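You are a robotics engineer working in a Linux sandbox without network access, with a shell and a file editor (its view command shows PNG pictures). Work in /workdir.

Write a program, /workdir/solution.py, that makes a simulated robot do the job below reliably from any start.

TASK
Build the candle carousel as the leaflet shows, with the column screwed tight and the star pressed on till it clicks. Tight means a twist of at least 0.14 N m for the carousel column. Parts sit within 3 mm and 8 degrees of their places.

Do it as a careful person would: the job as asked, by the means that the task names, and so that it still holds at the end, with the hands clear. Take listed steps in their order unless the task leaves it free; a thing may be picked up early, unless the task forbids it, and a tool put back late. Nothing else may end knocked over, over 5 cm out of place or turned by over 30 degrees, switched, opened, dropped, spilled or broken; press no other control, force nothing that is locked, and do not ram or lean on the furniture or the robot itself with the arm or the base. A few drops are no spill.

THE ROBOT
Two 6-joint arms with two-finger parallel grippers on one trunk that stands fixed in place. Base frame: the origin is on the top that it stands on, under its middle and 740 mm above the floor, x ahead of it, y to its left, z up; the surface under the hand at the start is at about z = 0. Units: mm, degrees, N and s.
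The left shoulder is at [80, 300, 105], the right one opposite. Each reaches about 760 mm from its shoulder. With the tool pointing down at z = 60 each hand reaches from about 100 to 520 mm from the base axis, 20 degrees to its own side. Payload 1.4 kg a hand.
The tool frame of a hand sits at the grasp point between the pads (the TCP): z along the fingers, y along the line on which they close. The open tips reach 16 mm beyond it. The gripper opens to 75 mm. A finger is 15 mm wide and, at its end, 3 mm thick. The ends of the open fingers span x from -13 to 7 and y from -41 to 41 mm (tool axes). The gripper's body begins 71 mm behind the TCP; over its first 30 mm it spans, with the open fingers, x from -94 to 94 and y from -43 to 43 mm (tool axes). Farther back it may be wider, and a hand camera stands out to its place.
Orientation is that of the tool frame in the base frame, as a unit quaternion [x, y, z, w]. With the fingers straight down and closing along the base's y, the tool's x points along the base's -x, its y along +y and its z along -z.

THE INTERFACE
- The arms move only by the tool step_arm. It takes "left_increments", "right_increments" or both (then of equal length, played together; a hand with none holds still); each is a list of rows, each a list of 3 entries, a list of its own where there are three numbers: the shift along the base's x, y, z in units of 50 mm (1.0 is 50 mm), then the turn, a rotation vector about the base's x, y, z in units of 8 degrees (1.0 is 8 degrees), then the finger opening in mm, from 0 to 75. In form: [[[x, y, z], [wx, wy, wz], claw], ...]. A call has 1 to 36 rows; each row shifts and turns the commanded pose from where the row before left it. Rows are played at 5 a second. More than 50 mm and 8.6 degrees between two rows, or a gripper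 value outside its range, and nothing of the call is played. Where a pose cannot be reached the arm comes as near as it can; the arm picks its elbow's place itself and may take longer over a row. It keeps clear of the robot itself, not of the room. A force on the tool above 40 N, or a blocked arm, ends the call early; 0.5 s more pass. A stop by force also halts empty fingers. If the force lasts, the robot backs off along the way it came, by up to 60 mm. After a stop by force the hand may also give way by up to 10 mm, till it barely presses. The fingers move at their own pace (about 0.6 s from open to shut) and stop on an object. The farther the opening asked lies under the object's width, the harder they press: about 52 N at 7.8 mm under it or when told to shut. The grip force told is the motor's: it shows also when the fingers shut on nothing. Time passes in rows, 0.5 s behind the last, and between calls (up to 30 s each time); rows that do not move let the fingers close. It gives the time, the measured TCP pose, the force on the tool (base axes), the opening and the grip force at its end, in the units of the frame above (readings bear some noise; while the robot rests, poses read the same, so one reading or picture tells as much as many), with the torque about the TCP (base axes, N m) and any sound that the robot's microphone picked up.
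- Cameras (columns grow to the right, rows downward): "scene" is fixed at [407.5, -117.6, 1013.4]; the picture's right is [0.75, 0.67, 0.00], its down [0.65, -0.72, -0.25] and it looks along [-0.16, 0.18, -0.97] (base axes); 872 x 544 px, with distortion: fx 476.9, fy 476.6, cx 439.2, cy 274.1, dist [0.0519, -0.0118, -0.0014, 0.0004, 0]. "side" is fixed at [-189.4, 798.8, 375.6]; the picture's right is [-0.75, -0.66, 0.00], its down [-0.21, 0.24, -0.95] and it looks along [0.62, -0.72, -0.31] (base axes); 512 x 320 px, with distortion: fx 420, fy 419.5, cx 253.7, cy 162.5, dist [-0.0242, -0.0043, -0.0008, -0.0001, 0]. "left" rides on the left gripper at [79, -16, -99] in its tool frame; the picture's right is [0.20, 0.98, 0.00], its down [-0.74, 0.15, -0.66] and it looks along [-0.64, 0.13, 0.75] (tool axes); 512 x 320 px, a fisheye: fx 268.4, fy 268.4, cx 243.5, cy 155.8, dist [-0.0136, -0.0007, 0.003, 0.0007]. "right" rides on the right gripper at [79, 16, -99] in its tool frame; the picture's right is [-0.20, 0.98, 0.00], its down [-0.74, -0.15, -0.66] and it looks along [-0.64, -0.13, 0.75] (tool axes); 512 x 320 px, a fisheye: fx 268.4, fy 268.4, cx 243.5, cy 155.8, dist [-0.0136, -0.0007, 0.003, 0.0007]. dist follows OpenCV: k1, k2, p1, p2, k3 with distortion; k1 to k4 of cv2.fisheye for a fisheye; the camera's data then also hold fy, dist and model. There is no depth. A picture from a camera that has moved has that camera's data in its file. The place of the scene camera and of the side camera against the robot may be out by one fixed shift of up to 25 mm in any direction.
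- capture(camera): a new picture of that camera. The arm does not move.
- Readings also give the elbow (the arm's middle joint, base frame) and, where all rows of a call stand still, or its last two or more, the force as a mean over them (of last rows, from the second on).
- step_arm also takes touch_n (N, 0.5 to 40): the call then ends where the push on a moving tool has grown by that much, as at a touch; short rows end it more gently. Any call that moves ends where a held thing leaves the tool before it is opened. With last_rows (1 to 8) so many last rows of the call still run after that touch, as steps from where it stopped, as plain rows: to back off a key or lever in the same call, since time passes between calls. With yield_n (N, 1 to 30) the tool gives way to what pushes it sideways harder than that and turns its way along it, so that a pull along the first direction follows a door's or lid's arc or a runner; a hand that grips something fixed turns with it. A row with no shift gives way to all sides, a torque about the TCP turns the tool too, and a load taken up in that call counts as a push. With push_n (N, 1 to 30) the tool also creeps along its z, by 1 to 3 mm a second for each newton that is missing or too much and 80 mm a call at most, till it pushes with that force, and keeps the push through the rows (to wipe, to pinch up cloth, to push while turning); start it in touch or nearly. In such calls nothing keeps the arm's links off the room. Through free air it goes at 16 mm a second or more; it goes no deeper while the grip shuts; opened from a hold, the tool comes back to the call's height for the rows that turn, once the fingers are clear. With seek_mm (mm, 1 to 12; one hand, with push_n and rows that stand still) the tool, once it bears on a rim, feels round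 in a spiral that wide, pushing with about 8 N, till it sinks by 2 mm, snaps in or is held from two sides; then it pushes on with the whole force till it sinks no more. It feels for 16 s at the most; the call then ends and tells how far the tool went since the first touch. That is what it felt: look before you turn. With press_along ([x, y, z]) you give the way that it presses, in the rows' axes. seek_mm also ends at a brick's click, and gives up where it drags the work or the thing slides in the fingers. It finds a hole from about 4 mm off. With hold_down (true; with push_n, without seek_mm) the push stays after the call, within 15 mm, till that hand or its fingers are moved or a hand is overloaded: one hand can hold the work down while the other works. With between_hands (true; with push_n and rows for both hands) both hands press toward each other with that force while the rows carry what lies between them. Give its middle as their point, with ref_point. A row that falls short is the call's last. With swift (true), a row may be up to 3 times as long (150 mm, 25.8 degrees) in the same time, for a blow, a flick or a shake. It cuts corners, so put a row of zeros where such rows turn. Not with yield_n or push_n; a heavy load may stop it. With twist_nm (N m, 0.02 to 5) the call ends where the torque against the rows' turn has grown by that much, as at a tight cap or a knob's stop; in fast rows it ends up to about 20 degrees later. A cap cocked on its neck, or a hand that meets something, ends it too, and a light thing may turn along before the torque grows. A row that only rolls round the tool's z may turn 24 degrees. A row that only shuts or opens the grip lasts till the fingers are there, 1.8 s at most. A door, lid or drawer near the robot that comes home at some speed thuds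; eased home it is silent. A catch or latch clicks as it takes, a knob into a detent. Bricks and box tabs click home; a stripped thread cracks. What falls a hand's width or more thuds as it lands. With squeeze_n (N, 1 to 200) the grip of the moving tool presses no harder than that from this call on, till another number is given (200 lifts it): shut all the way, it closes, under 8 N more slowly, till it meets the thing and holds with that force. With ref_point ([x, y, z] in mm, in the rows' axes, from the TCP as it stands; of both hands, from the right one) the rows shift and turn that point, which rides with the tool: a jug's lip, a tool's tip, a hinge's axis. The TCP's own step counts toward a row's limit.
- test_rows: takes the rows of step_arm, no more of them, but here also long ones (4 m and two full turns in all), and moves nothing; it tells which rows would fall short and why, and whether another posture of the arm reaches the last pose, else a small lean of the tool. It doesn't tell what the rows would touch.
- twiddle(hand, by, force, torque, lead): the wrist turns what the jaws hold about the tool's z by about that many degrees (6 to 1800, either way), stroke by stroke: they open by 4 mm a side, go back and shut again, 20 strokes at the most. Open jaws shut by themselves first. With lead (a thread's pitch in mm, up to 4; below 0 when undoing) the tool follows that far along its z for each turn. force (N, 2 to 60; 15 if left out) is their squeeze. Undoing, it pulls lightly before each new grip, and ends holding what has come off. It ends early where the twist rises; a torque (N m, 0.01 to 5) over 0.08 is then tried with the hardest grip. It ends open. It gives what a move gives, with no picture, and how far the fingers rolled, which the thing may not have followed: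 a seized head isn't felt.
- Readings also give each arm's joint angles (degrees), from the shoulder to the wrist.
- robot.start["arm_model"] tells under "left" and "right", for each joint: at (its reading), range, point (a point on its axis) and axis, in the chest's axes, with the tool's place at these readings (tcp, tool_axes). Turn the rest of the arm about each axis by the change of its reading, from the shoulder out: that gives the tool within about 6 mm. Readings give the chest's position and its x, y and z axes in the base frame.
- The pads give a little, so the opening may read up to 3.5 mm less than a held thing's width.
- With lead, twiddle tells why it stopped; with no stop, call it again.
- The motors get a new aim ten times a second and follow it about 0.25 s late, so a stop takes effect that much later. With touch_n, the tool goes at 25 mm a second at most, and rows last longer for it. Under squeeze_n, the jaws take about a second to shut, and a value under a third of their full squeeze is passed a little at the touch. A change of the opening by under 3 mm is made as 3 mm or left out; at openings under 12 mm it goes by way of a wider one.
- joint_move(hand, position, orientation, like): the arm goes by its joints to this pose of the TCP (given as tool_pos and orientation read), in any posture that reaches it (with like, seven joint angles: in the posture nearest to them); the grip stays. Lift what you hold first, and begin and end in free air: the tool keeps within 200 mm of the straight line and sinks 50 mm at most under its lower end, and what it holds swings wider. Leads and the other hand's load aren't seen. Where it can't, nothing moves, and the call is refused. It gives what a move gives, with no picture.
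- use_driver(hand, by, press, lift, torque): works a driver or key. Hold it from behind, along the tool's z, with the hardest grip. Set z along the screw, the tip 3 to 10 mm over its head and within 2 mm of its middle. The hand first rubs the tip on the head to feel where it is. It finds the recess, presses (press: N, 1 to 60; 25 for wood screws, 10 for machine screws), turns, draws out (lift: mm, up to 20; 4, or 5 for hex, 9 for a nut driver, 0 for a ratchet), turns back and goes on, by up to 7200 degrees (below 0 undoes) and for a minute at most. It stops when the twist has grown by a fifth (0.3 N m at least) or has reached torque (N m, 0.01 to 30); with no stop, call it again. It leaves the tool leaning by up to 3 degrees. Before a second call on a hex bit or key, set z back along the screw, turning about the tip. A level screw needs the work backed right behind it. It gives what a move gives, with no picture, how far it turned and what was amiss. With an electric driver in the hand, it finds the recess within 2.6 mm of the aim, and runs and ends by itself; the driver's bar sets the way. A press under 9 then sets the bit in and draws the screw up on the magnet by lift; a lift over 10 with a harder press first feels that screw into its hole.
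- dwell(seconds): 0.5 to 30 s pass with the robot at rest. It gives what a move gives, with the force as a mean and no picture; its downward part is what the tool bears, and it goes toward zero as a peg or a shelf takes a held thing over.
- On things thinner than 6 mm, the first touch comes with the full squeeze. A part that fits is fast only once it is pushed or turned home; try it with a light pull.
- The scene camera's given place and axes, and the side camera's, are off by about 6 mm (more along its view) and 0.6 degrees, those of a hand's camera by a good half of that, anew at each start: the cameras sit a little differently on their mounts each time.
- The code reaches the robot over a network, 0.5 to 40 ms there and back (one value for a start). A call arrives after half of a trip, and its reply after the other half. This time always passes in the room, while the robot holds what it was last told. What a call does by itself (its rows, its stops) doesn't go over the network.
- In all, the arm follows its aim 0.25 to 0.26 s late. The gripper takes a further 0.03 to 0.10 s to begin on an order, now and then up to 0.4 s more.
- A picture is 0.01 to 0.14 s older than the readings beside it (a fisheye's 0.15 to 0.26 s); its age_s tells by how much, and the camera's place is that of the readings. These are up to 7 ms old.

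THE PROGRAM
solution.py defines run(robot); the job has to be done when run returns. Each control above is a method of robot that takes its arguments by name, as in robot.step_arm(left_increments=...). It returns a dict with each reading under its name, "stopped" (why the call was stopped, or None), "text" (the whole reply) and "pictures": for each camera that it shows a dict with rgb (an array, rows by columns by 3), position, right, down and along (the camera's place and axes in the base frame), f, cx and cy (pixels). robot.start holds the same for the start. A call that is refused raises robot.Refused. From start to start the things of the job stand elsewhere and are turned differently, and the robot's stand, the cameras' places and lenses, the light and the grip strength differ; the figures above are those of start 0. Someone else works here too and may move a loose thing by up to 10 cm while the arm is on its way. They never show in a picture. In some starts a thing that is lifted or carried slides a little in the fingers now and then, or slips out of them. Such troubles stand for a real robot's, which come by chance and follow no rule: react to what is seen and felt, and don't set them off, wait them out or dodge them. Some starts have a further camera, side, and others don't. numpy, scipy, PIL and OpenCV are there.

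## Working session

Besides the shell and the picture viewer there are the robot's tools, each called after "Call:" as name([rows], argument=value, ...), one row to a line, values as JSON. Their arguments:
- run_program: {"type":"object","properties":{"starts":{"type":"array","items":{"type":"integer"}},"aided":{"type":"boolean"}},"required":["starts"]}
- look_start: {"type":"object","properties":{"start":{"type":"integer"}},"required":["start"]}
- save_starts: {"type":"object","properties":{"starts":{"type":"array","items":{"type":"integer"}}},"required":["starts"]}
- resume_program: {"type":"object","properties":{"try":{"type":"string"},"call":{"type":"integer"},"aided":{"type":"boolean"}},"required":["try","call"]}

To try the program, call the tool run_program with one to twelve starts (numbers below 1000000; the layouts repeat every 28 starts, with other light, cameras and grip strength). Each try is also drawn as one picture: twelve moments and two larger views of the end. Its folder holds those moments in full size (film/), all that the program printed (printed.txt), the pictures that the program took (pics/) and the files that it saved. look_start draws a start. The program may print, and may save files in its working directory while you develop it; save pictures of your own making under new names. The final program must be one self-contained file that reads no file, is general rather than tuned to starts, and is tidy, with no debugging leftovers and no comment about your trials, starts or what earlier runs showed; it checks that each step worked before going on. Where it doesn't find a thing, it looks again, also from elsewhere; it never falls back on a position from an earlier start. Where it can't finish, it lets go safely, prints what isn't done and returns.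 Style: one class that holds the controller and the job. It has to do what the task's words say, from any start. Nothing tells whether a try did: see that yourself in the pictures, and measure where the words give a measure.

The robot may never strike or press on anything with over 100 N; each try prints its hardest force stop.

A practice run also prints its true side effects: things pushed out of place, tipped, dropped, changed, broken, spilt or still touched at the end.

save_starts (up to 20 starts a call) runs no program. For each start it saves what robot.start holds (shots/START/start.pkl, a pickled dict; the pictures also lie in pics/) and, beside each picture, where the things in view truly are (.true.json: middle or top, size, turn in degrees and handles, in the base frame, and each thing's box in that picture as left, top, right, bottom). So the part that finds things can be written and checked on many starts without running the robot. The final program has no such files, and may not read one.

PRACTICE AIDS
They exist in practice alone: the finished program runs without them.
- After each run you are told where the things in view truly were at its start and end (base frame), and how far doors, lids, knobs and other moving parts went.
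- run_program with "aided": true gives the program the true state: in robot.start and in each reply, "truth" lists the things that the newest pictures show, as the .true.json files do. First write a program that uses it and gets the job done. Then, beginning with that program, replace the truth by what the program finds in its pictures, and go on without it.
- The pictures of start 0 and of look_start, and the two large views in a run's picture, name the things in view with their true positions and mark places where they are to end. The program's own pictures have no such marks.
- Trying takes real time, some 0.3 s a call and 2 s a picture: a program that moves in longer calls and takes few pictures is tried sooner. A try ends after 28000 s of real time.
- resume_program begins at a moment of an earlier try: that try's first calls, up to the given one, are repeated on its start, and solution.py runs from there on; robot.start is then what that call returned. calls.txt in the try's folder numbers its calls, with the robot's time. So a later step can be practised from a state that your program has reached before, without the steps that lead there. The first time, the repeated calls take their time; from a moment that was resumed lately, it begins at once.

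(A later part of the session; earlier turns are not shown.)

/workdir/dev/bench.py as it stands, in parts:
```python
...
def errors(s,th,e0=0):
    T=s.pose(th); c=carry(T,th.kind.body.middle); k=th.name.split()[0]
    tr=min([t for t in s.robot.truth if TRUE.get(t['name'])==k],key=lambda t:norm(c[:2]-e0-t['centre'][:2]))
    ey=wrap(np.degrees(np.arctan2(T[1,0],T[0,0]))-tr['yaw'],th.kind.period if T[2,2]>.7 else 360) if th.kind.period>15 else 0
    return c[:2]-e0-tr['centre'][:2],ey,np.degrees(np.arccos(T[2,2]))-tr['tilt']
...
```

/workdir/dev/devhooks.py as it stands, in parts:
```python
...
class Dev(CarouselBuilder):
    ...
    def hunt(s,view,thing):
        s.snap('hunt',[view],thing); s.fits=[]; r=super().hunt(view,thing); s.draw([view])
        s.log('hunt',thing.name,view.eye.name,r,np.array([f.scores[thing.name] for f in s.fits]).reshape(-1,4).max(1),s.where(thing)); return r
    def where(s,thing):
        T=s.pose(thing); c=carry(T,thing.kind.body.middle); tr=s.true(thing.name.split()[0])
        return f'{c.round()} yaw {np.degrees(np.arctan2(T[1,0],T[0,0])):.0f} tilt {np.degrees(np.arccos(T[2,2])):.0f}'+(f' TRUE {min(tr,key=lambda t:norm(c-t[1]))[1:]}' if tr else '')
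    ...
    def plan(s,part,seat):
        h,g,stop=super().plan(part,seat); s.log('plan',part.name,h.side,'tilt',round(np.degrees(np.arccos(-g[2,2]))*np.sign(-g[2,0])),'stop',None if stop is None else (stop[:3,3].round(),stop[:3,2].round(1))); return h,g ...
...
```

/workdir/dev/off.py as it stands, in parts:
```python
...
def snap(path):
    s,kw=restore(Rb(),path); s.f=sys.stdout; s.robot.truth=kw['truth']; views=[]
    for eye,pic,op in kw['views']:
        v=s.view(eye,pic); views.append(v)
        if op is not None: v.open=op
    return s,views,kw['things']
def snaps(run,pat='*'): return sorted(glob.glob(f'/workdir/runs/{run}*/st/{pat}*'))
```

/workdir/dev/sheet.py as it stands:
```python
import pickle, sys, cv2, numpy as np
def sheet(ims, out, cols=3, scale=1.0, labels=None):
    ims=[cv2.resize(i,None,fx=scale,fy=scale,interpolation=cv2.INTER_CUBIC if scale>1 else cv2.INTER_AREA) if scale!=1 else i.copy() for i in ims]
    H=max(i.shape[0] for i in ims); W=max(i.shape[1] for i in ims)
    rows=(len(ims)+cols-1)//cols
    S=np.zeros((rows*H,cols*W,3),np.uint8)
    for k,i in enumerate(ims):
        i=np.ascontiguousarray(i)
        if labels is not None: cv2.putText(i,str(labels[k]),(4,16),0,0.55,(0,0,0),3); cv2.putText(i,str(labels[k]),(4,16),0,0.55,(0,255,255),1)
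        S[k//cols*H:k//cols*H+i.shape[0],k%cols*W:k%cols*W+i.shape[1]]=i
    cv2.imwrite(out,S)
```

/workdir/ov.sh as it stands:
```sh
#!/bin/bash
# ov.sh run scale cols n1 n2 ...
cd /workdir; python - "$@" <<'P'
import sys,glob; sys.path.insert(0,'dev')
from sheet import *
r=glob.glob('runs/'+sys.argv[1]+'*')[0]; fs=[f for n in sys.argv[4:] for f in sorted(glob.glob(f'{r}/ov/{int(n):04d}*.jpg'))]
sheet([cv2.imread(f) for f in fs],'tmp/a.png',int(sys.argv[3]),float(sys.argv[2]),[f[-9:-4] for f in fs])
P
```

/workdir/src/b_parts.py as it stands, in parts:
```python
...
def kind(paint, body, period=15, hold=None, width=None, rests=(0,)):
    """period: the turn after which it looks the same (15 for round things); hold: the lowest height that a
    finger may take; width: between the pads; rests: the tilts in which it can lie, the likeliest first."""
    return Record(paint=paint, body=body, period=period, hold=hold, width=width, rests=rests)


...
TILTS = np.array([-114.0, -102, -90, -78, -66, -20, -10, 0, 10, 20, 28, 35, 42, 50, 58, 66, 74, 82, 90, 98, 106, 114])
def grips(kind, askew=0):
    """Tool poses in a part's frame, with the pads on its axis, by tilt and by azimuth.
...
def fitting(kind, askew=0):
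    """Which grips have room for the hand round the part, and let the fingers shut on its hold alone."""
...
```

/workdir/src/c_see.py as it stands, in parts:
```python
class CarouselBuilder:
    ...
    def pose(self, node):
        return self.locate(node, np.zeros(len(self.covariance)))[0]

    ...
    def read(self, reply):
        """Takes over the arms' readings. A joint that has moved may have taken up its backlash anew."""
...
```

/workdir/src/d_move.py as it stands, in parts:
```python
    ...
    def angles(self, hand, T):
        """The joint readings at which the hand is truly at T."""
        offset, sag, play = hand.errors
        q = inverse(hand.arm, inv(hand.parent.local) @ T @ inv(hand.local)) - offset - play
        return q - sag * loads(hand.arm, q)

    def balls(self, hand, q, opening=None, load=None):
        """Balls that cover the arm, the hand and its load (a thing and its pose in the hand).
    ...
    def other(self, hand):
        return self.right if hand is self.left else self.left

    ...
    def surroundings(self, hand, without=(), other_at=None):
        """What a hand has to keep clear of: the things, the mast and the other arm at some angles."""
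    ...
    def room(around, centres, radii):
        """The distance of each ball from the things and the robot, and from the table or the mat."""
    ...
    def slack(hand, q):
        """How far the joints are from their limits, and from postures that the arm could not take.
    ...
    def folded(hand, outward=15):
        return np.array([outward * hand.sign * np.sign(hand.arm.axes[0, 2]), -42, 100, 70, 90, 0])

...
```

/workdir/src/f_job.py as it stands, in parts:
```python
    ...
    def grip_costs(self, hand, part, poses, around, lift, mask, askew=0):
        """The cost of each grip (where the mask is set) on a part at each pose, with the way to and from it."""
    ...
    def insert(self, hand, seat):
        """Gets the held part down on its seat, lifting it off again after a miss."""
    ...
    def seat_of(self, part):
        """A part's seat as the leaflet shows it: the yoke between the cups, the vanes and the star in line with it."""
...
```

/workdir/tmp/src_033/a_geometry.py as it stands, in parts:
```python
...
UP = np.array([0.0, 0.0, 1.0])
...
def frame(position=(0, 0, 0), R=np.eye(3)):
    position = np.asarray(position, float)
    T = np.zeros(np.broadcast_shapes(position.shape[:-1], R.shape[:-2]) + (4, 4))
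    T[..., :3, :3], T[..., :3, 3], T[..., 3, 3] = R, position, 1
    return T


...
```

View /workdir/tmp/a.png

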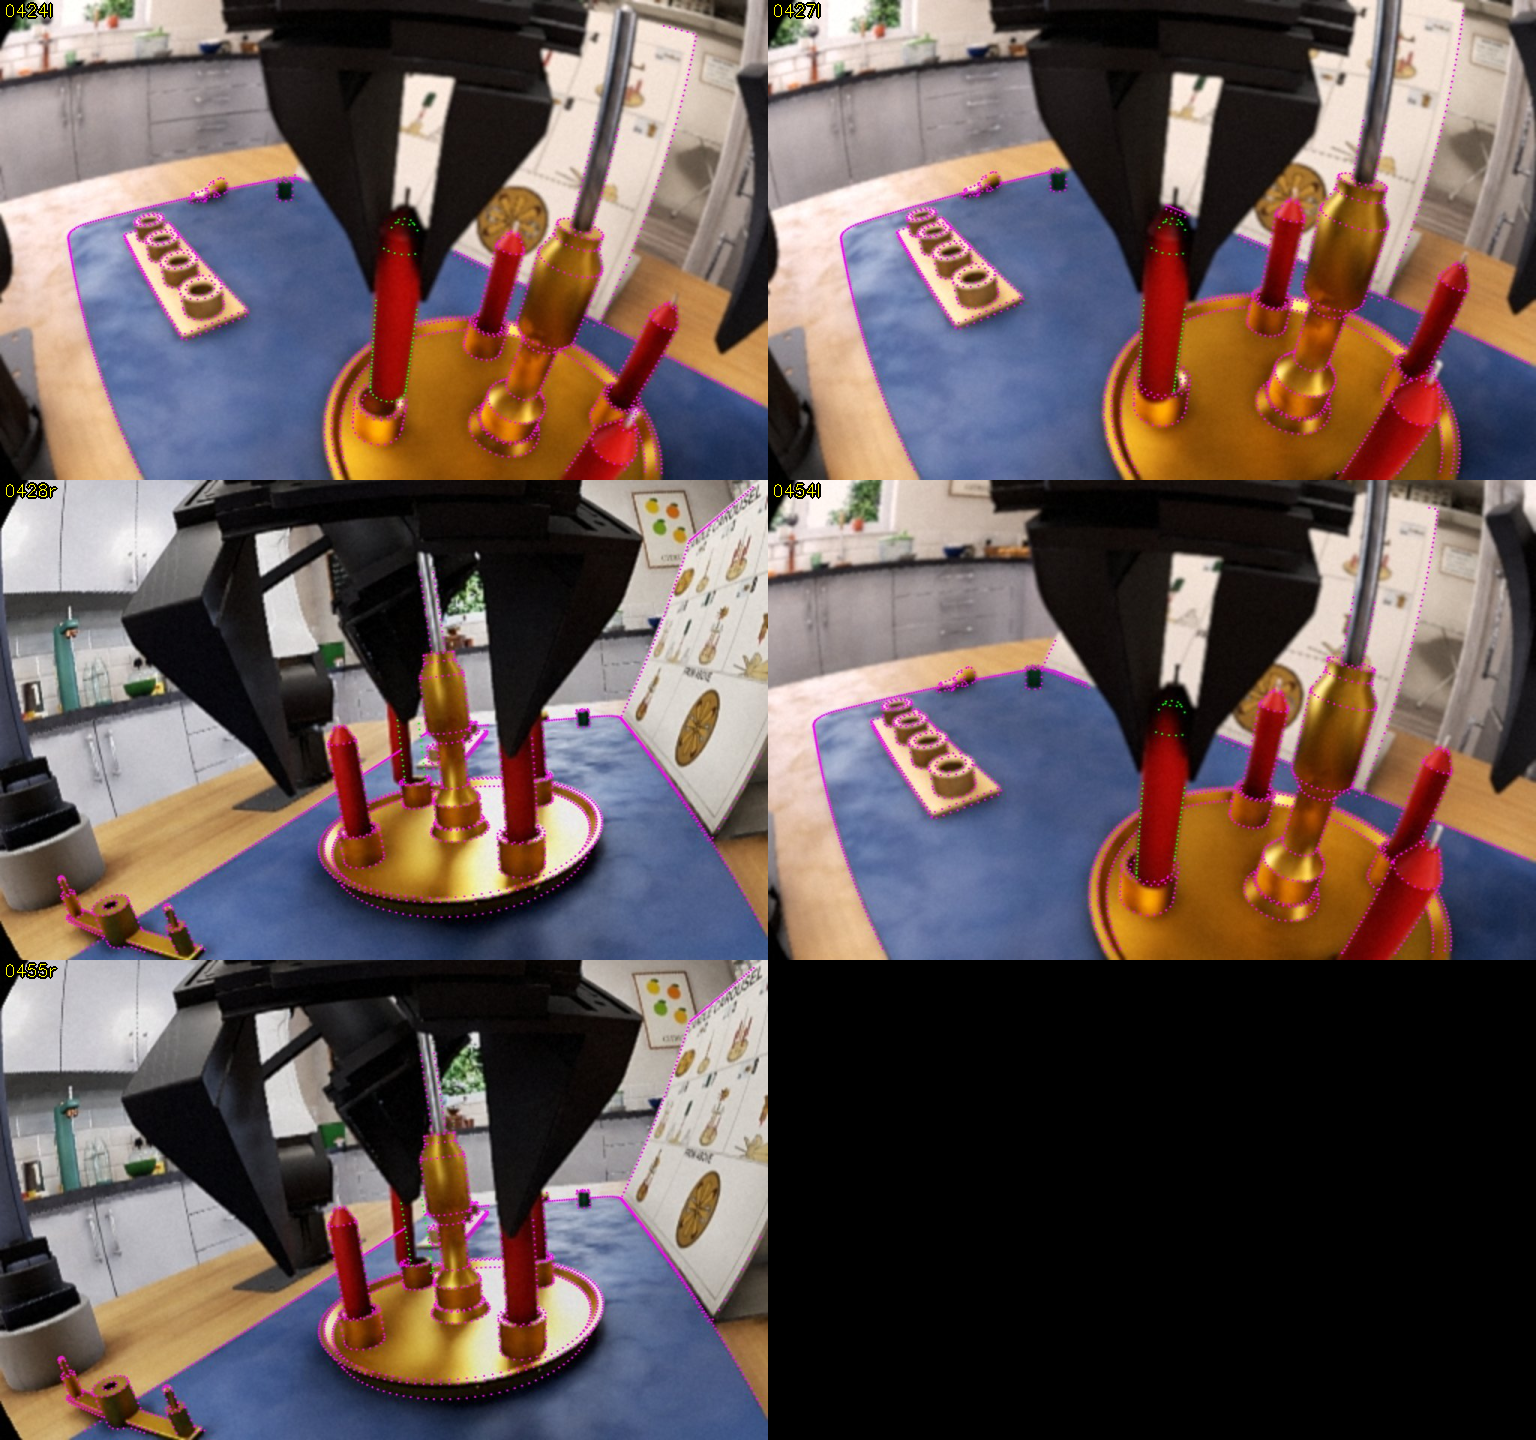

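```bash
cd /workdir && python - <<'EOF'
import cv2,glob,sys
sys.path.insert(0,'dev')
from sheet import *
r='runs/034_start25/ov/'
fs=['0409l','0411l','0413l','0414r','0416l','0417r']
ims=[cv2.imread(r+f+'.jpg') for f in fs]
sheet([im[120:640,280:800] for im in ims],'tmp/a.png',3,1.0,fs)
EOF
```

```text
(no output)
```

View /workdir/tmp/a.png

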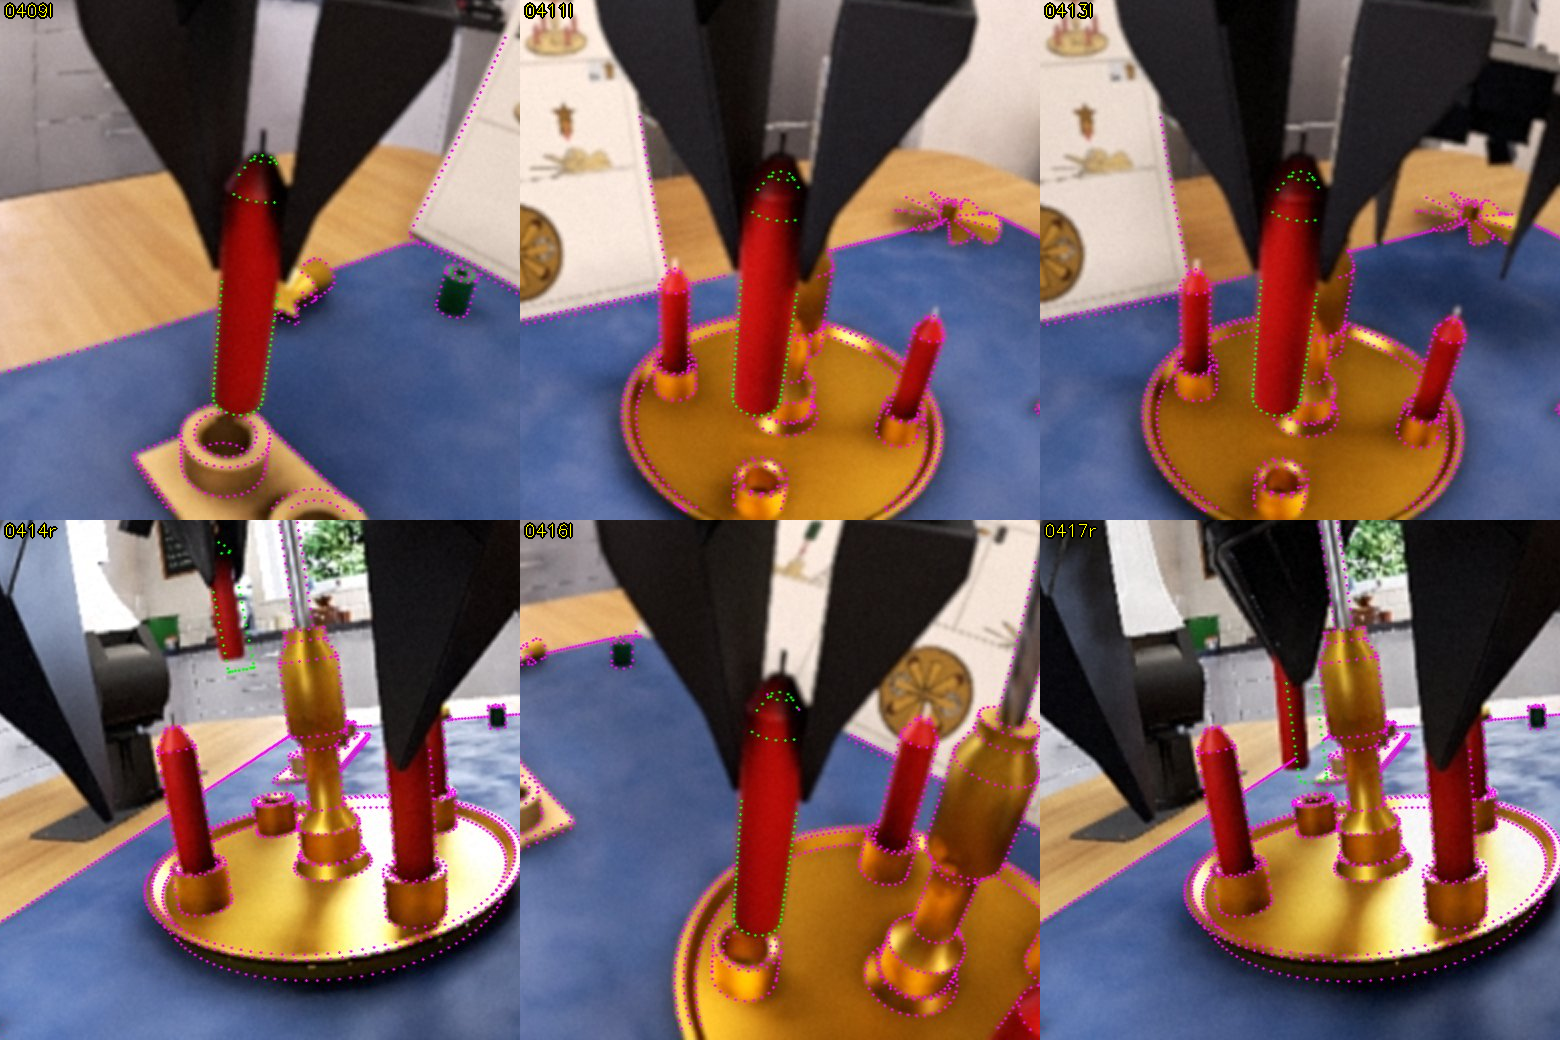

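```bash
cd /workdir && sed -n 185,290p src/a_geometry.py; python - <<'EOF'
import cv2,glob,sys
sys.path.insert(0,'dev')
from sheet import *
fs=['034_start5/ov/0169l','034_start5/ov/0170r','034_start25/ov/0220l','034_start25/ov/0221r','034_start25/ov/0228l','034_start25/ov/0214r']
ims=[cv2.imread('runs/'+f+'.jpg') for f in fs]
sheet([im[60:640,250:800] for im in ims],'tmp/a.png',3,1.0,fs)
EOF
```

```text
        seen = np.flatnonzero(abs(graze) < 1)
        i, t = spread(np.round(np.hypot(dr, dz)[seen] / step))
        i = seen[i]
        for side in (-1, 1):
            bearing = np.arctan2(ey, ex)[i] + side * np.arccos(graze[i])
            c, s, r = np.cos(bearing), np.sin(bearing), r0[i] + t * dr[i]
            edges.append(([x[i] + r * c, y[i] + r * s, z0[i] + t * dz[i]],
                          [dr[i] * c, dr[i] * s, dz[i]], [nr[i] * c, nr[i] * s, nz[i]]))
    if len(body.lines):
        a, b, normal = body.lines.transpose(1, 0, 2)
        i, t = spread(np.round(norm(b - a) / step))
        edges.append(((a[i] + t[:, None] * (b - a)[i]).T, (b - a)[i].T, normal[i].T))
    points, tangents, normals = np.concatenate(edges, axis=2).transpose(0, 2, 1)
    return points, unit(tangents), normals


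# ---------------------------------------------------------------- pictures

def project(picture, points):
    """The pixels of points given in the camera's frame."""
    x, y, z = np.moveaxis(points, -1, 0)
    k = picture["dist"]
    if picture["model"] == "fisheye":
        r = np.hypot(x, y) + 1e-9
        t = np.arctan2(r, z)
        t2 = np.minimum(t * t, 2)
        scale = t * (1 + t2 * (k[0] + t2 * (k[1] + t2 * (k[2] + t2 * k[3])))) / r
        a, b = x * scale, y * scale
    else:
        x, y = x / np.maximum(z, 1), y / np.maximum(z, 1)
        r2 = np.minimum(x * x + y * y, 2)
        scale = 1 + r2 * (k[0] + r2 * (k[1] + r2 * k[4]))
        a = x * scale + 2 * k[2] * x * y + k[3] * (r2 + 2 * x * x)
        b = y * scale + 2 * k[3] * x * y + k[2] * (r2 + 2 * y * y)
    return np.stack([picture["f"] * a + picture["cx"], picture["fy"] * b + picture["cy"]], -1)


def inside(picture, pixels, border=4):
    return ((pixels > border) & (pixels < np.array(picture["rgb"].shape[1::-1]) - border - 1)).all(-1)


def match(image, pixels, normals, reach):
    """For each edge point: how far along its normal the likeliest edge lies, and how clear it is."""
    offsets = np.arange(-np.ceil(2.5 * reach + 1), np.ceil(2.5 * reach + 1) + 0.1, 0.5)
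    strip = 0
    for side in (-1, 0, 1):
        spots = (pixels + side * normals[:, ::-1] * [1, -1])[:, None] + offsets[:, None] * normals[:, None]
        strip = strip + cv2.remap(image, spots.astype(np.float32), None, cv2.INTER_LINEAR,
                                  borderMode=cv2.BORDER_REPLICATE) / 3
    slope = norm(strip[:, 3:] - strip[:, :-3])
    a, b, c = slope[:, :-2], slope[:, 1:-1], slope[:, 2:]
    peak = (b >= a) & (b > c)
    place = offsets[2:-3] + 0.25 + 0.25 * (a - c) / np.minimum(a - 2 * b + c, -1e-6) * peak
    clear = peak * b * b / (b * b + 20 ** 2)
    best = np.arange(len(b)), (clear * b ** 0.3 * np.exp(-0.5 * (place / reach) ** 2)).argmax(1)
    return place[best], clear[best] * np.exp(-0.25 * (place[best] / reach) ** 2)


def edge_maps(image):
    """How clearly each pixel lies on an edge, for twelve directions of its normal."""
    gx, gy = (cv2.Sobel(image, cv2.CV_32F, *order, scale=1 / 8) for order in ((1, 0), (0, 1)))
    xx, yy, xy = (gx * gx).sum(2), (gy * gy).sum(2), (gx * gy).sum(2)
    maps = []
    for direction in np.arange(12) * np.pi / 12:
        c, s = float(np.cos(direction)), float(np.sin(direction))
        across = c * c * xx + s * s * yy + 2 * c * s * xy
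        maps.append(cv2.GaussianBlur((across / (xx + yy + 1e-3)) ** 5 * across / (across + 64), (0, 0), 1.3))
    return np.array(maps)


def paints(rgb):
    """Which pixels have the colour of which material; brass is told from wood by the picture's own wood."""
    hue, tint, light = cv2.split(cv2.cvtColor(cv2.GaussianBlur(rgb.astype(np.float32) / 255, (0, 0), 0.7), cv2.COLOR_RGB2HSV))
    blue = (abs(hue - 220) < 28) & (tint > 0.25) & (light > 0.12)
    warm = (abs(hue - 40) < 25) & (tint > 0.25) & (light > 0.15)
    dull = warm & (tint < 0.62)
    yellower, deeper = (hue - np.median(hue[dull]), tint - np.median(tint[dull])) if dull.any() else (hue, tint)
    wood = (yellower < 6) & (abs(deeper - 0.03) < 0.19) | (yellower < -1) & (deeper < 0.33)
    wood &= cv2.morphologyEx(blue.astype(np.uint8), cv2.MORPH_CLOSE, np.ones((31, 31))) == 0
    pale = (tint < 0.25) * np.clip(light * 2.5, 0, 1)
    return {"blue": blue * 1.0, "silver": pale, "paper": np.maximum(pale * light, warm & ~wood),
            "brass": np.maximum(warm * np.where(wood, 0.15, 1), pale * np.clip(5 * light - 3.7, 0, 0.8)),
            "green": (abs(hue - 150) < 35) * (tint > 0.2) * 1.0, "red": (abs(wrap(hue + 3)) < 13) * (tint > 0.55) * 1.0}


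def sample(image, pixels, beyond):
    """The image's values at pixels, and a given value beyond its border."""
    u, v = np.moveaxis(pixels + 1.5, -1, 0).astype(int)
    return np.pad(image, 1, constant_values=beyond)[v.clip(0, len(image) + 1), u.clip(0, image.shape[1] + 1)]


def peaks(ratings, places, count, apart):
    """The indices of the best ratings whose places lie apart."""
    ratings, found = ratings.copy(), []
    while len(found) < count and np.isfinite(ratings).any():
        found.append(ratings.argmax())
        ratings[norm(places - places[found[-1]]) < apart] = -np.inf
    return found


# ---------------------------------------------------------------- the arms

def chain(arm, q):
    """How far each of the six links has moved from its place at zero angles."""
    q = np.asarray(q, float)[..., None, None] * RAD
    R = np.eye(3) + np.sin(q) * arm.skews + (1 - np.cos(q)) * arm.skews @ arm.skews
```

View /workdir/tmp/a.png

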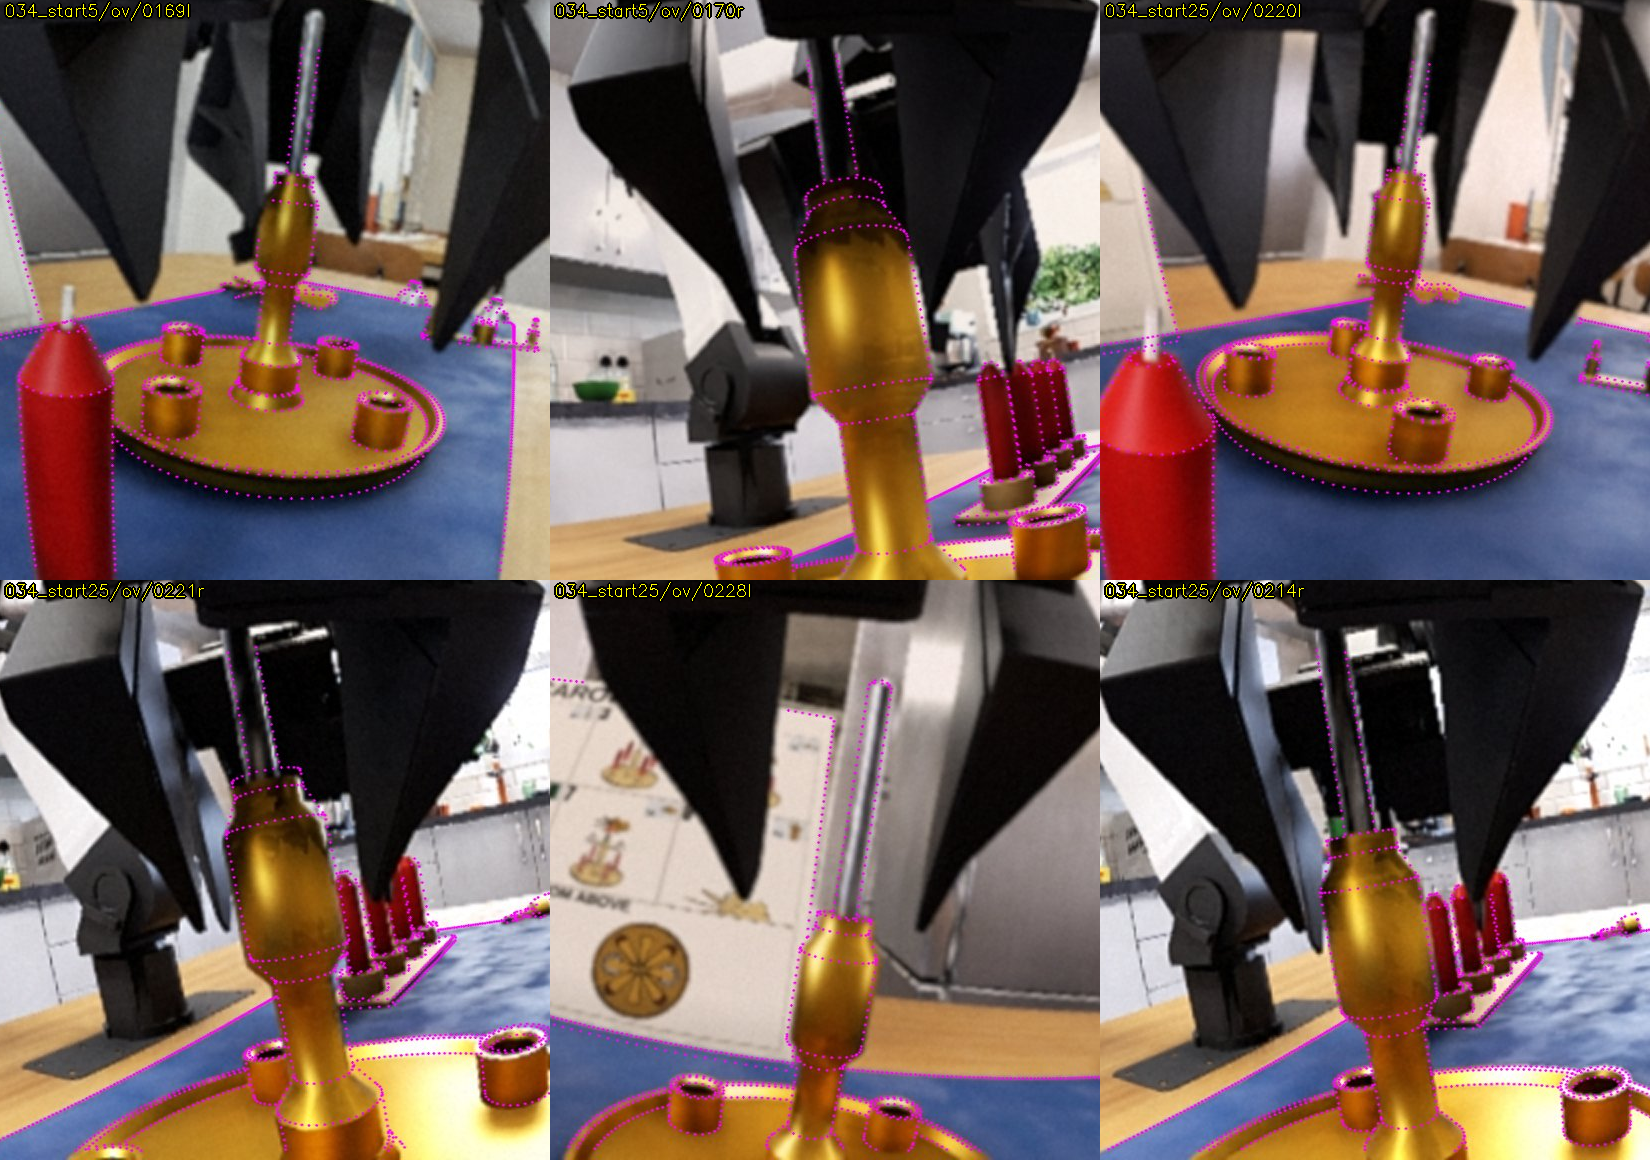

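```bash
cd /workdir && sed -n 492,530p runs/034_start9/log.txt | cut -c1-200; grep -E "^(62[5-9]|63[0-6]) " runs/034_start9/moves.txt | cut -c1-150; echo; sed -n 116,134p runs/034_start22/log.txt | cut -c1-260; grep -E "^(18[7-9]|19[0-5]) " runs/034_start22/moves.txt | cut -c1-150; echo;  sed -n 312,336p runs/034_start1/log.txt | cut -c1-220
```

```text
 610   197    recover star True [0.39 0.39 0.39 0.4 ] 184 moved [0.2 0.3 0.3] [ 0.3 -0.3 -0.5]
 611   197    grip star gap 17.4 pad in part [-0.   0.4  0.8]
 611   197   > lift left hand
 613   197    look star:0.45/81 column:0.39/84 sur 6
 613   197   > come_over left hand
 615   197    look star:0.51/81 wheel:0.28/24 sur 0
 618   198    look column:0.60/48 collar:0.22/8 sur 2
 618   198    offset [ 0.1  0.1 -0.2] rot [-0.1  0.   0. ] F  [('column', [290.0, 151.0, 111.0], -68.0, 0)]
 619   198   > enter left hand
 621   198    look column:0.64/22 star:0.53/162 sur 4
 621   198    offset [-0.7 -0.5 16.1] rot [ 0.5 -1.  -0.3] F [ 0.4  1.7 -1.4] [('star', [292.0, 149.0, 234.0], 84.0, 2)]
 622   198    trim [-3.5  8.1 -1.4 -2.1 -0.9  0.1] -> [ 0.1 -0.1 -0.5 -0.3 -0.5  0.1] 1
 624   199    look column:0.68/19 star:0.54/152 sur 2
 624   199    offset [ 3.8  1.8 13.6] rot [ 0.1  1.4 -0.1] F [-1.1 -0.5  0.6] [('star', [290.0, 155.0, 232.0], 84.0, 2)]
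 624   199    trim [ 0.2  0.3 -0.5 -0.3 -0.5  0.1] ->  0
 627   199    look column:0.12/7 star:0.42/109 sur 3
 627   199    offset [-0.6 -0.4  1.3] rot [ 1.6 -1.3  0.8] F [ 0.2 -1.4  0.3] [('star', [293.0, 150.0, 219.0], 82.0, 5)]
 627   199   > lower left hand
 630   200    look column:0.26/16 star:0.49/101 sur 3
 630   200    offset [-0.5 -0.2  0.8] rot [0.8 0.2 0.2] F [-3.7  0.7  2.3] [('star', [292.0, 150.0, 219.0], 82.0, 3)]
 630   200   > release left hand column
 632   200    !! RuntimeError('the left hand was held up: None') 
 632   200  > back_off
 632   200  > mount star
 632   200   > find star
 636   200    look star:0.27/120 bell:0.33/11 column:0.26/22 sur 1 AMISS star
 636   201    recover star True [0.57 0.57 0.57 0.26] 121 moved [ 1.   1.  -2.8] [-1.9 -0.1 -1.6]
 636   201   plan star right tilt 50 stop None
 636   201   > pick right hand star
 640   201    recover star True [0.63 0.66 0.67 0.67] 149 moved [-0.1 -0.2 -0.2] [ 0.4 -0.5 -5.2]
 640   201    look star:0.66/149 bell 2:0.32/14 sur 0
 642   202    look star:0.45/174 sur 1
 645   202    trim [ 0.9  1.9 -2.8 -0.1  0.1  0.1] -> [ 0.7  0.4 -0.4 -0.1  0.   0.1] 2
 646   202    look star:0.43/189 collar:0.29/6 sur 2
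 647   202    grip star gap 5.5 pad in part [-0.4  0.  33.1]
 650   202   look dish:0.53/130 column:0.47/69 collar:0.29/6 sur 4
 650   202   offset [ 0.1  0.1 -0.2] rot [-0.1  0.   0. ] F  [('column', [291.0, 151.0, 111.0], -68.0, 0)]
 650   202   > lower right hand
 653   203    look column:0.48/69 star:0.53/196 collar:0.29/6 sur 2
625 l 7 want [ 0.03  3.08  1.35 -1.33  0.03  0.03] miss [ 0.2   0.61 -0.63 -0.2   1.19  0.16] b [0.35 0.16 0.03 0.54 0.16 0.54] f [0.1  0.76 0.63 0.76
628 l 3 want [ 0.31 -2.16  3.98 -6.71  0.03 -3.28] miss [-0.01  0.26 -0.61 -0.04  0.47 -0.13] b [0.35 0.16 0.03 0.54 0.16 0.54] f [0.1  0.76 0.63 0.76
632 l 8 want [ 14.22   5.99 -10.98  40.92  11.57  36.72] miss [-0.04  1.64 -1.16  4.06 -0.37  4.37] b [0.35 0.16 0.05 0.49 0.15 0.54] f [0.1  0.76 0.6
633 r 17 want [-56.85 -50.7   21.15  10.54  41.12  48.7 ] miss [-0.39  0.35  0.02  0.06 -0.49 -0.21] b [-0.35 -0.37  0.35 -0.04 -0.17 -0.41] f [0.59 0
634 l 18 want [-54.     5.62 -43.42  29.02 -88.12 -70.85] miss [ 0.43 -0.14  0.32 -0.72  0.53  0.03] b [0.35 0.16 0.09 0.53 0.16 0.54] f [0.1  0.76 0.

 181    66   plan candle right tilt 42 stop None
 181    66   > pick right hand candle
 185    67    recover candle True [0.75 0.75 0.75 0.75] 88 moved [ 0.   0.1 -0. ] [0.5 0.1 0. ]
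 185    67    look candle:0.77/87 sur 6
 187    67    look candle:0.73/101 candle 3:0.31/13 sur 1
 189    67    trim [ 0.7  0.8 -3.5 -0.2  0.  -0. ] -> [ 0.2  0.6 -0.1 -0.1  0.1 -0.1] 1
 190    67    look candle:0.74/109 candle 3:0.33/9 candle 4:0.39/9 sur 2
 191    67    grip candle gap 14.2 pad in part [-0.5  0.1 53.6]
 191    67   > lift right hand
 192    67      reply ['right hand out of reach, approached as far as the arm can: row 7 (row 7: the arm would meet the other arm; short by 4.0 mm and 0.0 degrees)']
 192    67    !! RuntimeError('the right hand was held up: out of reach') 
 192    67  > back_off
 192    67  > mount candle
 192    67   > come_over right hand
 194    68    look candle:0.80/96 sur 2
 197    69    look dish:0.69/2548 sur 3
 198    69   > enter right hand
 200    69    look dish:0.70/1413 candle:0.77/136 candle 3:0.35/20 collar:0.28/7 sur 4
 200    69    offset [-1.4 -0.6 29.7] rot [ 0.4  0.3 -0. ] F [ 0.7 -1.2 -0.7] 
188 r 5 want [-0.01  3.39 -3.99  0.87  0.01 -0.02] miss [ 0.04 -0.1   0.04 -0.22 -0.06  0.  ] b [-0.13  0.09  0.01 -0.07 -0.32 -0.09] f [0.21 1.07 0.5
189 r 2 want [ 0.    0.    1.01 -1.21  0.   -0.35] miss [-0.03  0.   -0.13  0.3  -0.01  0.03] b [-0.11  0.05  0.02 -0.15 -0.34 -0.09] f [0.21 1.07 0.5
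192 r 8 want [ -0.04   2.06 -10.67   8.64  -0.02  -0.03] miss [-0.06 -1.46  6.09 -4.56 -0.06  0.03] b [-0.13  0.05 -0.03 -0.08 -0.34 -0.08] f [0.21 1.
193 r 17 want [-25.9  -48.25  56.08  -6.56  -7.21  -7.72] miss [0.56 1.5  0.19 0.2  1.01 0.03] b [-0.13 -0.2  -0.03 -0.08 -0.34 -0.08] f [0.21 1.07 0.
195 l 13 want [ 71.49  10.01  40.15 -37.99  16.67  20.95] miss [ 0.85  0.13 -0.26  0.45  0.7   0.44] b [-0.52 -0.14  0.19 -0.02 -0.46 -0.19] f [0.11 0

 441   111   recover yoke True [0.7  0.7  0.7  0.46] 412 moved [-0.2 -0.1  0.4] [ 0.2  4.3 -0.2]
 441   112   look yoke:0.71/411 bell:0.66/218 sur 4
 441   112   offset [-1.1  0.5  0.3] rot [ 0.7  0.7 -0. ] F  [('bell', [179.0, -383.0, 17.0], -129.0, 17), ('bell', [365.0, 58.0, 138.0], 28.0, 4)]
 441   112  CHECKPOINT bell2_0 call 441
 441   112  > mount bell 2
 441   112   > find bell 2
 445   112    look mat:0.78/83 bell 2:0.18/110 sur 0
 445   114    hunt bell 2 right True [0.7  0.51 0.41 0.46 0.33] [ 176. -383.   16.] yaw 0 tilt 17 TRUE ([179.0, -383.0, 17.0], -129.0, 17)
 445   135   plan bell 2 right tilt -20 stop (array([ 440., -101.,    7.]), array([0., 0., 1.]))
 445   135   > pick right hand bell 2
 448   136    recover bell 2 False [0.11 0.05 0.12 0.04] 146 moved [0. 0. 0.] [0. 0. 0.]
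 448   136    look bell 2:0.03/153 sur 2 AMISS bell 2
 448   136    recover bell 2 False [0.11 0.12 0.12 0.04] 144 moved [0. 0. 0.] [0. 0. 0.]
 448   136    !! RuntimeError('the bell 2 is not where it was') 
 448   136  > back_off
 448   136  > mount bell 2
 448   136   > find bell 2
 451   137    look mat:0.81/79 sur 0
 451   139    hunt bell 2 right True [0.73 0.73 0.31 0.29 0.24] [ 159. -456.   12.] yaw -0 tilt 0 TRUE ([162.0, -456.0, 12.0], -114.0, 0)
 451   139   plan bell 2 right tilt 35 stop None
 451   139   > pick right hand bell 2
 454   140    recover bell 2 True [0.67 0.67 0.68 0.67] 132 moved [1.1 1.8 0. ] [ 0.1  0.1 -0. ]
 454   140    look bell 2:0.68/133 sur 2
 456   140    look bell 2:0.64/160 sur 4
 459   140    trim [ 1.4  1.2 -3.1  0.1 -0.   0.1] -> [ 0.3  0.4  0.6 -0.4 -0.2 -0.2] 2
```

```bash
cd /workdir && cat dev/off.py; ls runs/034_start3/state_yoke*; ./ov.sh 034_start3 0.75 2 405 409 ; cat > tmp/y1.py <<'EOF'
exec(open('/workdir/dev/off.py').read())
p=snaps('034_start3','0463*hunt_yoke')[0]
s,views,_=snap(p); s.hunt(views[0],s.yoke); part=s.yoke; seat=s.seat_of(part); print(s.where(part), s.troubles and len(s.troubles))
print(s.pose(part).round(2))
for hand in s.hands:
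  for outward in (15,55,100,-25):
    around=s.surroundings(hand,[part],s.folded(s.other(hand),outward))
    out=[]
    for askew in (0,-14,14,-28,28,-40,40):
        m=fitting(part.kind)&fitting(part.kind,askew)
        c=s.grip_costs(hand,part,s.pose(part)[None],around,30,m,askew)[0]
        out.append((askew,int(np.isfinite(c).sum())))
    print(hand.side,outward,out)
EOF
python tmp/y1.py
```

```text
import os; os.environ["OPENBLAS_NUM_THREADS"]="1"
import sys,json,os,glob; sys.path.insert(0,'/workdir')
exec(''.join(open(f).read() for f in sorted(glob.glob('/workdir/src/[a-f]_*.py')))+open('/workdir/dev/devhooks.py').read())
os.chdir('/workdir/tmp')
class Rb: start={}; Refused=Exception
def load(run,tag):
    s,kw=restore(Rb(),glob.glob(f'/workdir/runs/{run}*')[0]+f'/state_{tag}.pkl'); s.f=sys.stdout; return s
def snap(path):
    s,kw=restore(Rb(),path); s.f=sys.stdout; s.robot.truth=kw['truth']; views=[]
    for eye,pic,op in kw['views']:
        v=s.view(eye,pic); views.append(v)
        if op is not None: v.open=op
    return s,views,kw['things']
def snaps(run,pat='*'): return sorted(glob.glob(f'/workdir/runs/{run}*/st/{pat}*'))
runs/034_start3/state_yoke_0.pkl
 463     4  hunt yoke left True [0.6  0.4  0.4  0.4  0.62] [ 130. -247.   17.] yaw 94 tilt 28 TRUE ([128.0, -243.0, 18.0], 94.0, 29)
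[ 130. -247.   17.] yaw 94 tilt 28 TRUE ([128.0, -243.0, 18.0], 94.0, 29) 7
[[  -0.07   -0.88   -0.47  136.29]
 [   1.     -0.09    0.01 -247.21]
 [  -0.05   -0.47    0.88    3.92]
 [   0.      0.      0.      1.  ]]
left 15 [(0, 1), (-14, 2), (14, 0), (-28, 1), (28, 0), (-40, 0), (40, 0)]
left 55 [(0, 2), (-14, 1), (14, 0), (-28, 1), (28, 0), (-40, 0), (40, 0)]
left 100 [(0, 0), (-14, 0), (14, 0), (-28, 0), (28, 0), (-40, 0), (40, 0)]
left -25 [(0, 0), (-14, 0), (14, 0), (-28, 0), (28, 0), (-40, 0), (40, 0)]
right 15 [(0, 0), (-14, 0), (14, 0), (-28, 0), (28, 0), (-40, 0), (40, 0)]
right 55 [(0, 0), (-14, 0), (14, 0), (-28, 0), (28, 0), (-40, 0), (40, 0)]
right 100 [(0, 0), (-14, 0), (14, 0), (-28, 0), (28, 0), (-40, 0), (40, 0)]
right -25 [(0, 0), (-14, 0), (14, 0), (-28, 0), (28, 0), (-40, 0), (40, 0)]
```

View /workdir/tmp/a.png

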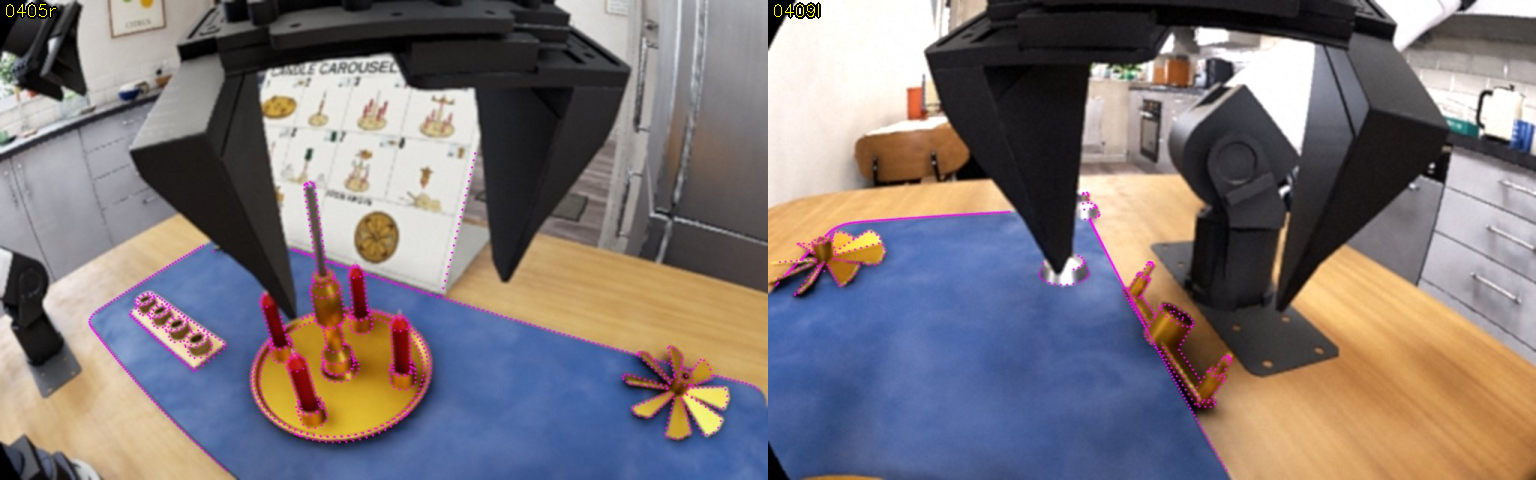

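```bash
cd /workdir && cat > tmp/y1.py <<'EOF'
exec(open('/workdir/dev/off.py').read())
for n in ('0409','0463'):
  p=snaps('034_start3',n+'*hunt_yoke')[0]
  s,views,_=snap(p); s.hunt(views[0],s.yoke); part=s.yoke; seat=s.seat_of(part); s.troubles=[None]
  hand=s.left; print('errors',hand.errors[0].round(1),hand.refused)
  around=s.surroundings(hand,[part],s.folded(s.other(hand)))
  for askew in (0,-14,-28,-40):
    m=fitting(part.kind)&fitting(part.kind,askew)
    G=grips(part.kind,askew); tools=s.pose(part)@G
    rows=np.stack([tools,tools@frame(-45*UP),frame(30*UP)@tools],2)
    q=s.angles(hand,rows); sl=s.slack(hand,q).min(-1)
    for i,j in zip(*np.nonzero((sl>0)&(abs(tools[...,2,2])>0)&(tools[...,2,2]<0))):
        c,r=s.balls(hand,q[i,j],part.kind.width+18)
        th,gr=s.room(around,c[:,:-13],r[:-13]); el=s.room(around,c[:,-10:],r[-10:])[0]
        gr=gr*np.where(r[:-13]<10,4,1)
        if min(th.min(),gr.min(),el.min())>-8: print(askew,'tilt',TILTS[i],'az',j*15,'fit',m[i,j],fitting(part.kind)[i,j],'slack %.1f'%sl[i,j],'things %.1f'%th.min(),np.unravel_index(th.argmin(),th.shape)[1],'ground %.1f'%gr.min(),'elbow %.1f'%el.min(),q[i,j,0].round())
  try: print(s.plan(part,seat))
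  except Exception as e: print(e)
EOF
python tmp/y1.py
```

```text
 409     4  hunt yoke left True [0.51 0.55 0.36 0.34 0.28] [ 127. -249.   14.] yaw 95 tilt 24 TRUE ([128.0, -243.0, 18.0], 94.0, 29)
errors [ 0.   0.2  0.  -1.4  0.3 -2.6] []
0 tilt 58.0 az 120 fit True True slack 48.5 things -5.4 17 ground 6.9 elbow 26.6 [ 77.  42.  75.  33.  57. -64.]
0 tilt 58.0 az 135 fit True True slack 56.1 things 0.2 69 ground 0.6 elbow 17.6 [ 78.  34.  93.  10.  65. -48.]
0 tilt 58.0 az 150 fit True True slack 42.2 things 9.4 25 ground -4.8 elbow 2.1 [ 81.  31. 104.  -8.  76. -35.]
0 tilt 66.0 az 105 fit True True slack 13.9 things -1.3 16 ground 12.9 elbow 44.1 [ 73.  57.  48.  63.  45. -84.]
0 tilt 66.0 az 120 fit True True slack 44.5 things 5.3 69 ground 3.2 elbow 39.4 [ 74.  41.  80.  27.  48. -64.]
0 tilt 74.0 az 105 fit True True slack 10.3 things 11.9 16 ground -6.5 elbow 41.0 [ 71.  59.  47.  64.  36. -87.]
-14 tilt -20.0 az 270 fit False True slack 24.1 things -4.3 69 ground 5.5 elbow 15.8 [79. 52. 54. 57. 90. 81.]
-14 tilt 50.0 az 150 fit True True slack 62.0 things -4.9 51 ground 9.7 elbow 10.0 [ 80.  36.  87.  16.  73. -28.]
-14 tilt 50.0 az 165 fit True True slack 49.1 things -5.0 43 ground 6.2 elbow -2.2 [ 82.  32.  98.   0.  83. -15.]
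-14 tilt 58.0 az 120 fit True True slack 27.6 things -6.7 25 ground 0.4 elbow 32.5 [ 75.  52.  55.  52.  53. -58.]
-14 tilt 58.0 az 135 fit True True slack 54.7 things 1.0 69 ground 5.7 elbow 28.1 [ 76.  40.  80.  24.  58. -41.]
-14 tilt 58.0 az 150 fit True True slack 51.2 things 10.4 51 ground -1.8 elbow 19.8 [ 78.  34.  96.   2.  68. -27.]
-14 tilt 66.0 az 120 fit True True slack 36.3 things 4.4 69 ground -0.8 elbow 43.2 [ 73.  49.  64.  43.  45. -57.]
-14 tilt 66.0 az 135 fit False False slack 47.3 things -4.7 69 ground -6.9 elbow 38.0 [ 74.  38.  89.  12.  52. -39.]
-28 tilt -20.0 az 255 fit False True slack 34.9 things 1.2 36 ground -5.2 elbow 26.6 [76. 49. 61. 47. 81. 62.]
no grip brings the yoke to its place
 463    14  hunt yoke left True [0.6  0.4  0.4  0.4  0.62] [ 130. -247.   17.] yaw 94 tilt 28 TRUE ([128.0, -243.0, 18.0], 94.0, 29)
errors [ 0.   0.3 -0.1 -1.4  0.4 -2.6] []
0 tilt 58.0 az 135 fit True True slack 59.0 things -0.0 17 ground 12.3 elbow 13.7 [ 79.  34.  90.  15.  68. -51.]
0 tilt 58.0 az 150 fit True True slack 44.4 things 6.8 25 ground 6.0 elbow -1.3 [ 82.  31. 102.  -4.  79. -38.]
0 tilt 66.0 az 105 fit True True slack 8.1 things -4.6 16 ground 26.9 elbow 40.1 [ 74.  58.  42.  68.  49. -84.]
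0 tilt 66.0 az 120 fit True True slack 47.5 things 5.5 16 ground 17.0 elbow 35.8 [ 75.  42.  76.  33.  52. -67.]
0 tilt 66.0 az 135 fit False False slack 52.8 things -3.8 69 ground 3.9 elbow 26.9 [ 77.  33.  96.   5.  60. -51.]
0 tilt 74.0 az 120 fit True True slack 39.3 things 3.6 69 ground -1.8 elbow 48.0 [ 72.  42.  80.  28.  43. -67.]
-14 tilt -20.0 az 270 fit False True slack 19.6 things -5.1 69 ground 10.1 elbow 9.5 [80. 53. 49. 61. 94. 81.]
-14 tilt 50.0 az 150 fit True True slack 62.1 things -7.2 43 ground 25.6 elbow 5.6 [ 81.  37.  84.  20.  76. -30.]
-14 tilt 58.0 az 135 fit True True slack 53.1 things 1.4 25 ground 22.9 elbow 24.1 [ 77.  40.  77.  29.  62. -44.]
-14 tilt 58.0 az 150 fit True True slack 54.0 things 8.5 51 ground 8.9 elbow 16.2 [ 79.  33.  94.   7.  71. -30.]
-14 tilt 58.0 az 165 fit True True slack 40.6 things 7.3 43 ground -7.3 elbow 0.1 [ 82.  30. 105. -11.  82. -18.]
-14 tilt 66.0 az 120 fit True True slack 31.2 things 5.1 25 ground 15.0 elbow 39.4 [ 74.  50.  59.  49.  49. -59.]
-14 tilt 66.0 az 135 fit False False slack 50.9 things -4.2 69 ground 5.7 elbow 34.4 [ 75.  38.  86.  18.  55. -42.]
-14 tilt 74.0 az 120 fit True True slack 37.9 things -0.4 69 ground -0.2 elbow 50.1 [ 71.  48.  67.  40.  41. -58.]
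-28 tilt -20.0 az 270 fit False True slack 43.7 things 5.4 36 ground -0.8 elbow 16.7 [78. 40. 77. 33. 90. 74.]
-28 tilt -20.0 az 285 fit False True slack 29.2 things 9.6 36 ground -4.7 elbow 1.9 [80. 34. 90. 20. 97. 88.]
-28 tilt -10.0 az 270 fit False True slack 39.8 things 1.0 36 ground -2.5 elbow -7.0 [ 82.  38.  82.  28. 102.  77.]
-28 tilt 50.0 az 165 fit True True slack 57.6 things -1.8 42 ground 9.1 elbow 15.8 [ 79.  35.  90.  10.  74. -11.]
-28 tilt 50.0 az 180 fit True True slack 44.0 things 2.3 42 ground 5.8 elbow 1.9 [ 81.  31. 102.  -6.  86.   1.]
-28 tilt 58.0 az 135 fit True True slack 37.7 things -0.4 51 ground 2.9 elbow 35.0 [ 75.  49.  62.  43.  55. -37.]
-28 tilt 58.0 az 150 fit True True slack 58.1 things 7.3 43 ground 6.8 elbow 29.9 [ 76.  38.  85.  16.  62. -22.]
-28 tilt 58.0 az 165 fit True True slack 45.6 things 11.8 42 ground -2.8 elbow 19.7 [ 78.  32. 101.  -5.  72.  -9.]
-28 tilt 66.0 az 135 fit False False slack 45.7 things -4.5 69 ground 1.8 elbow 44.4 [ 73.  44.  74.  29.  50. -34.]
-28 tilt 66.0 az 150 fit False False slack 52.5 things 12.6 69 ground -7.0 elbow 37.2 [ 74.  35.  96.   1.  58. -19.]
-28 tilt 74.0 az 120 fit False True slack 24.4 things -0.7 69 ground -5.7 elbow 55.9 [ 70.  56.  52.  53.  39. -50.]
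no grip brings the yoke to its place
```

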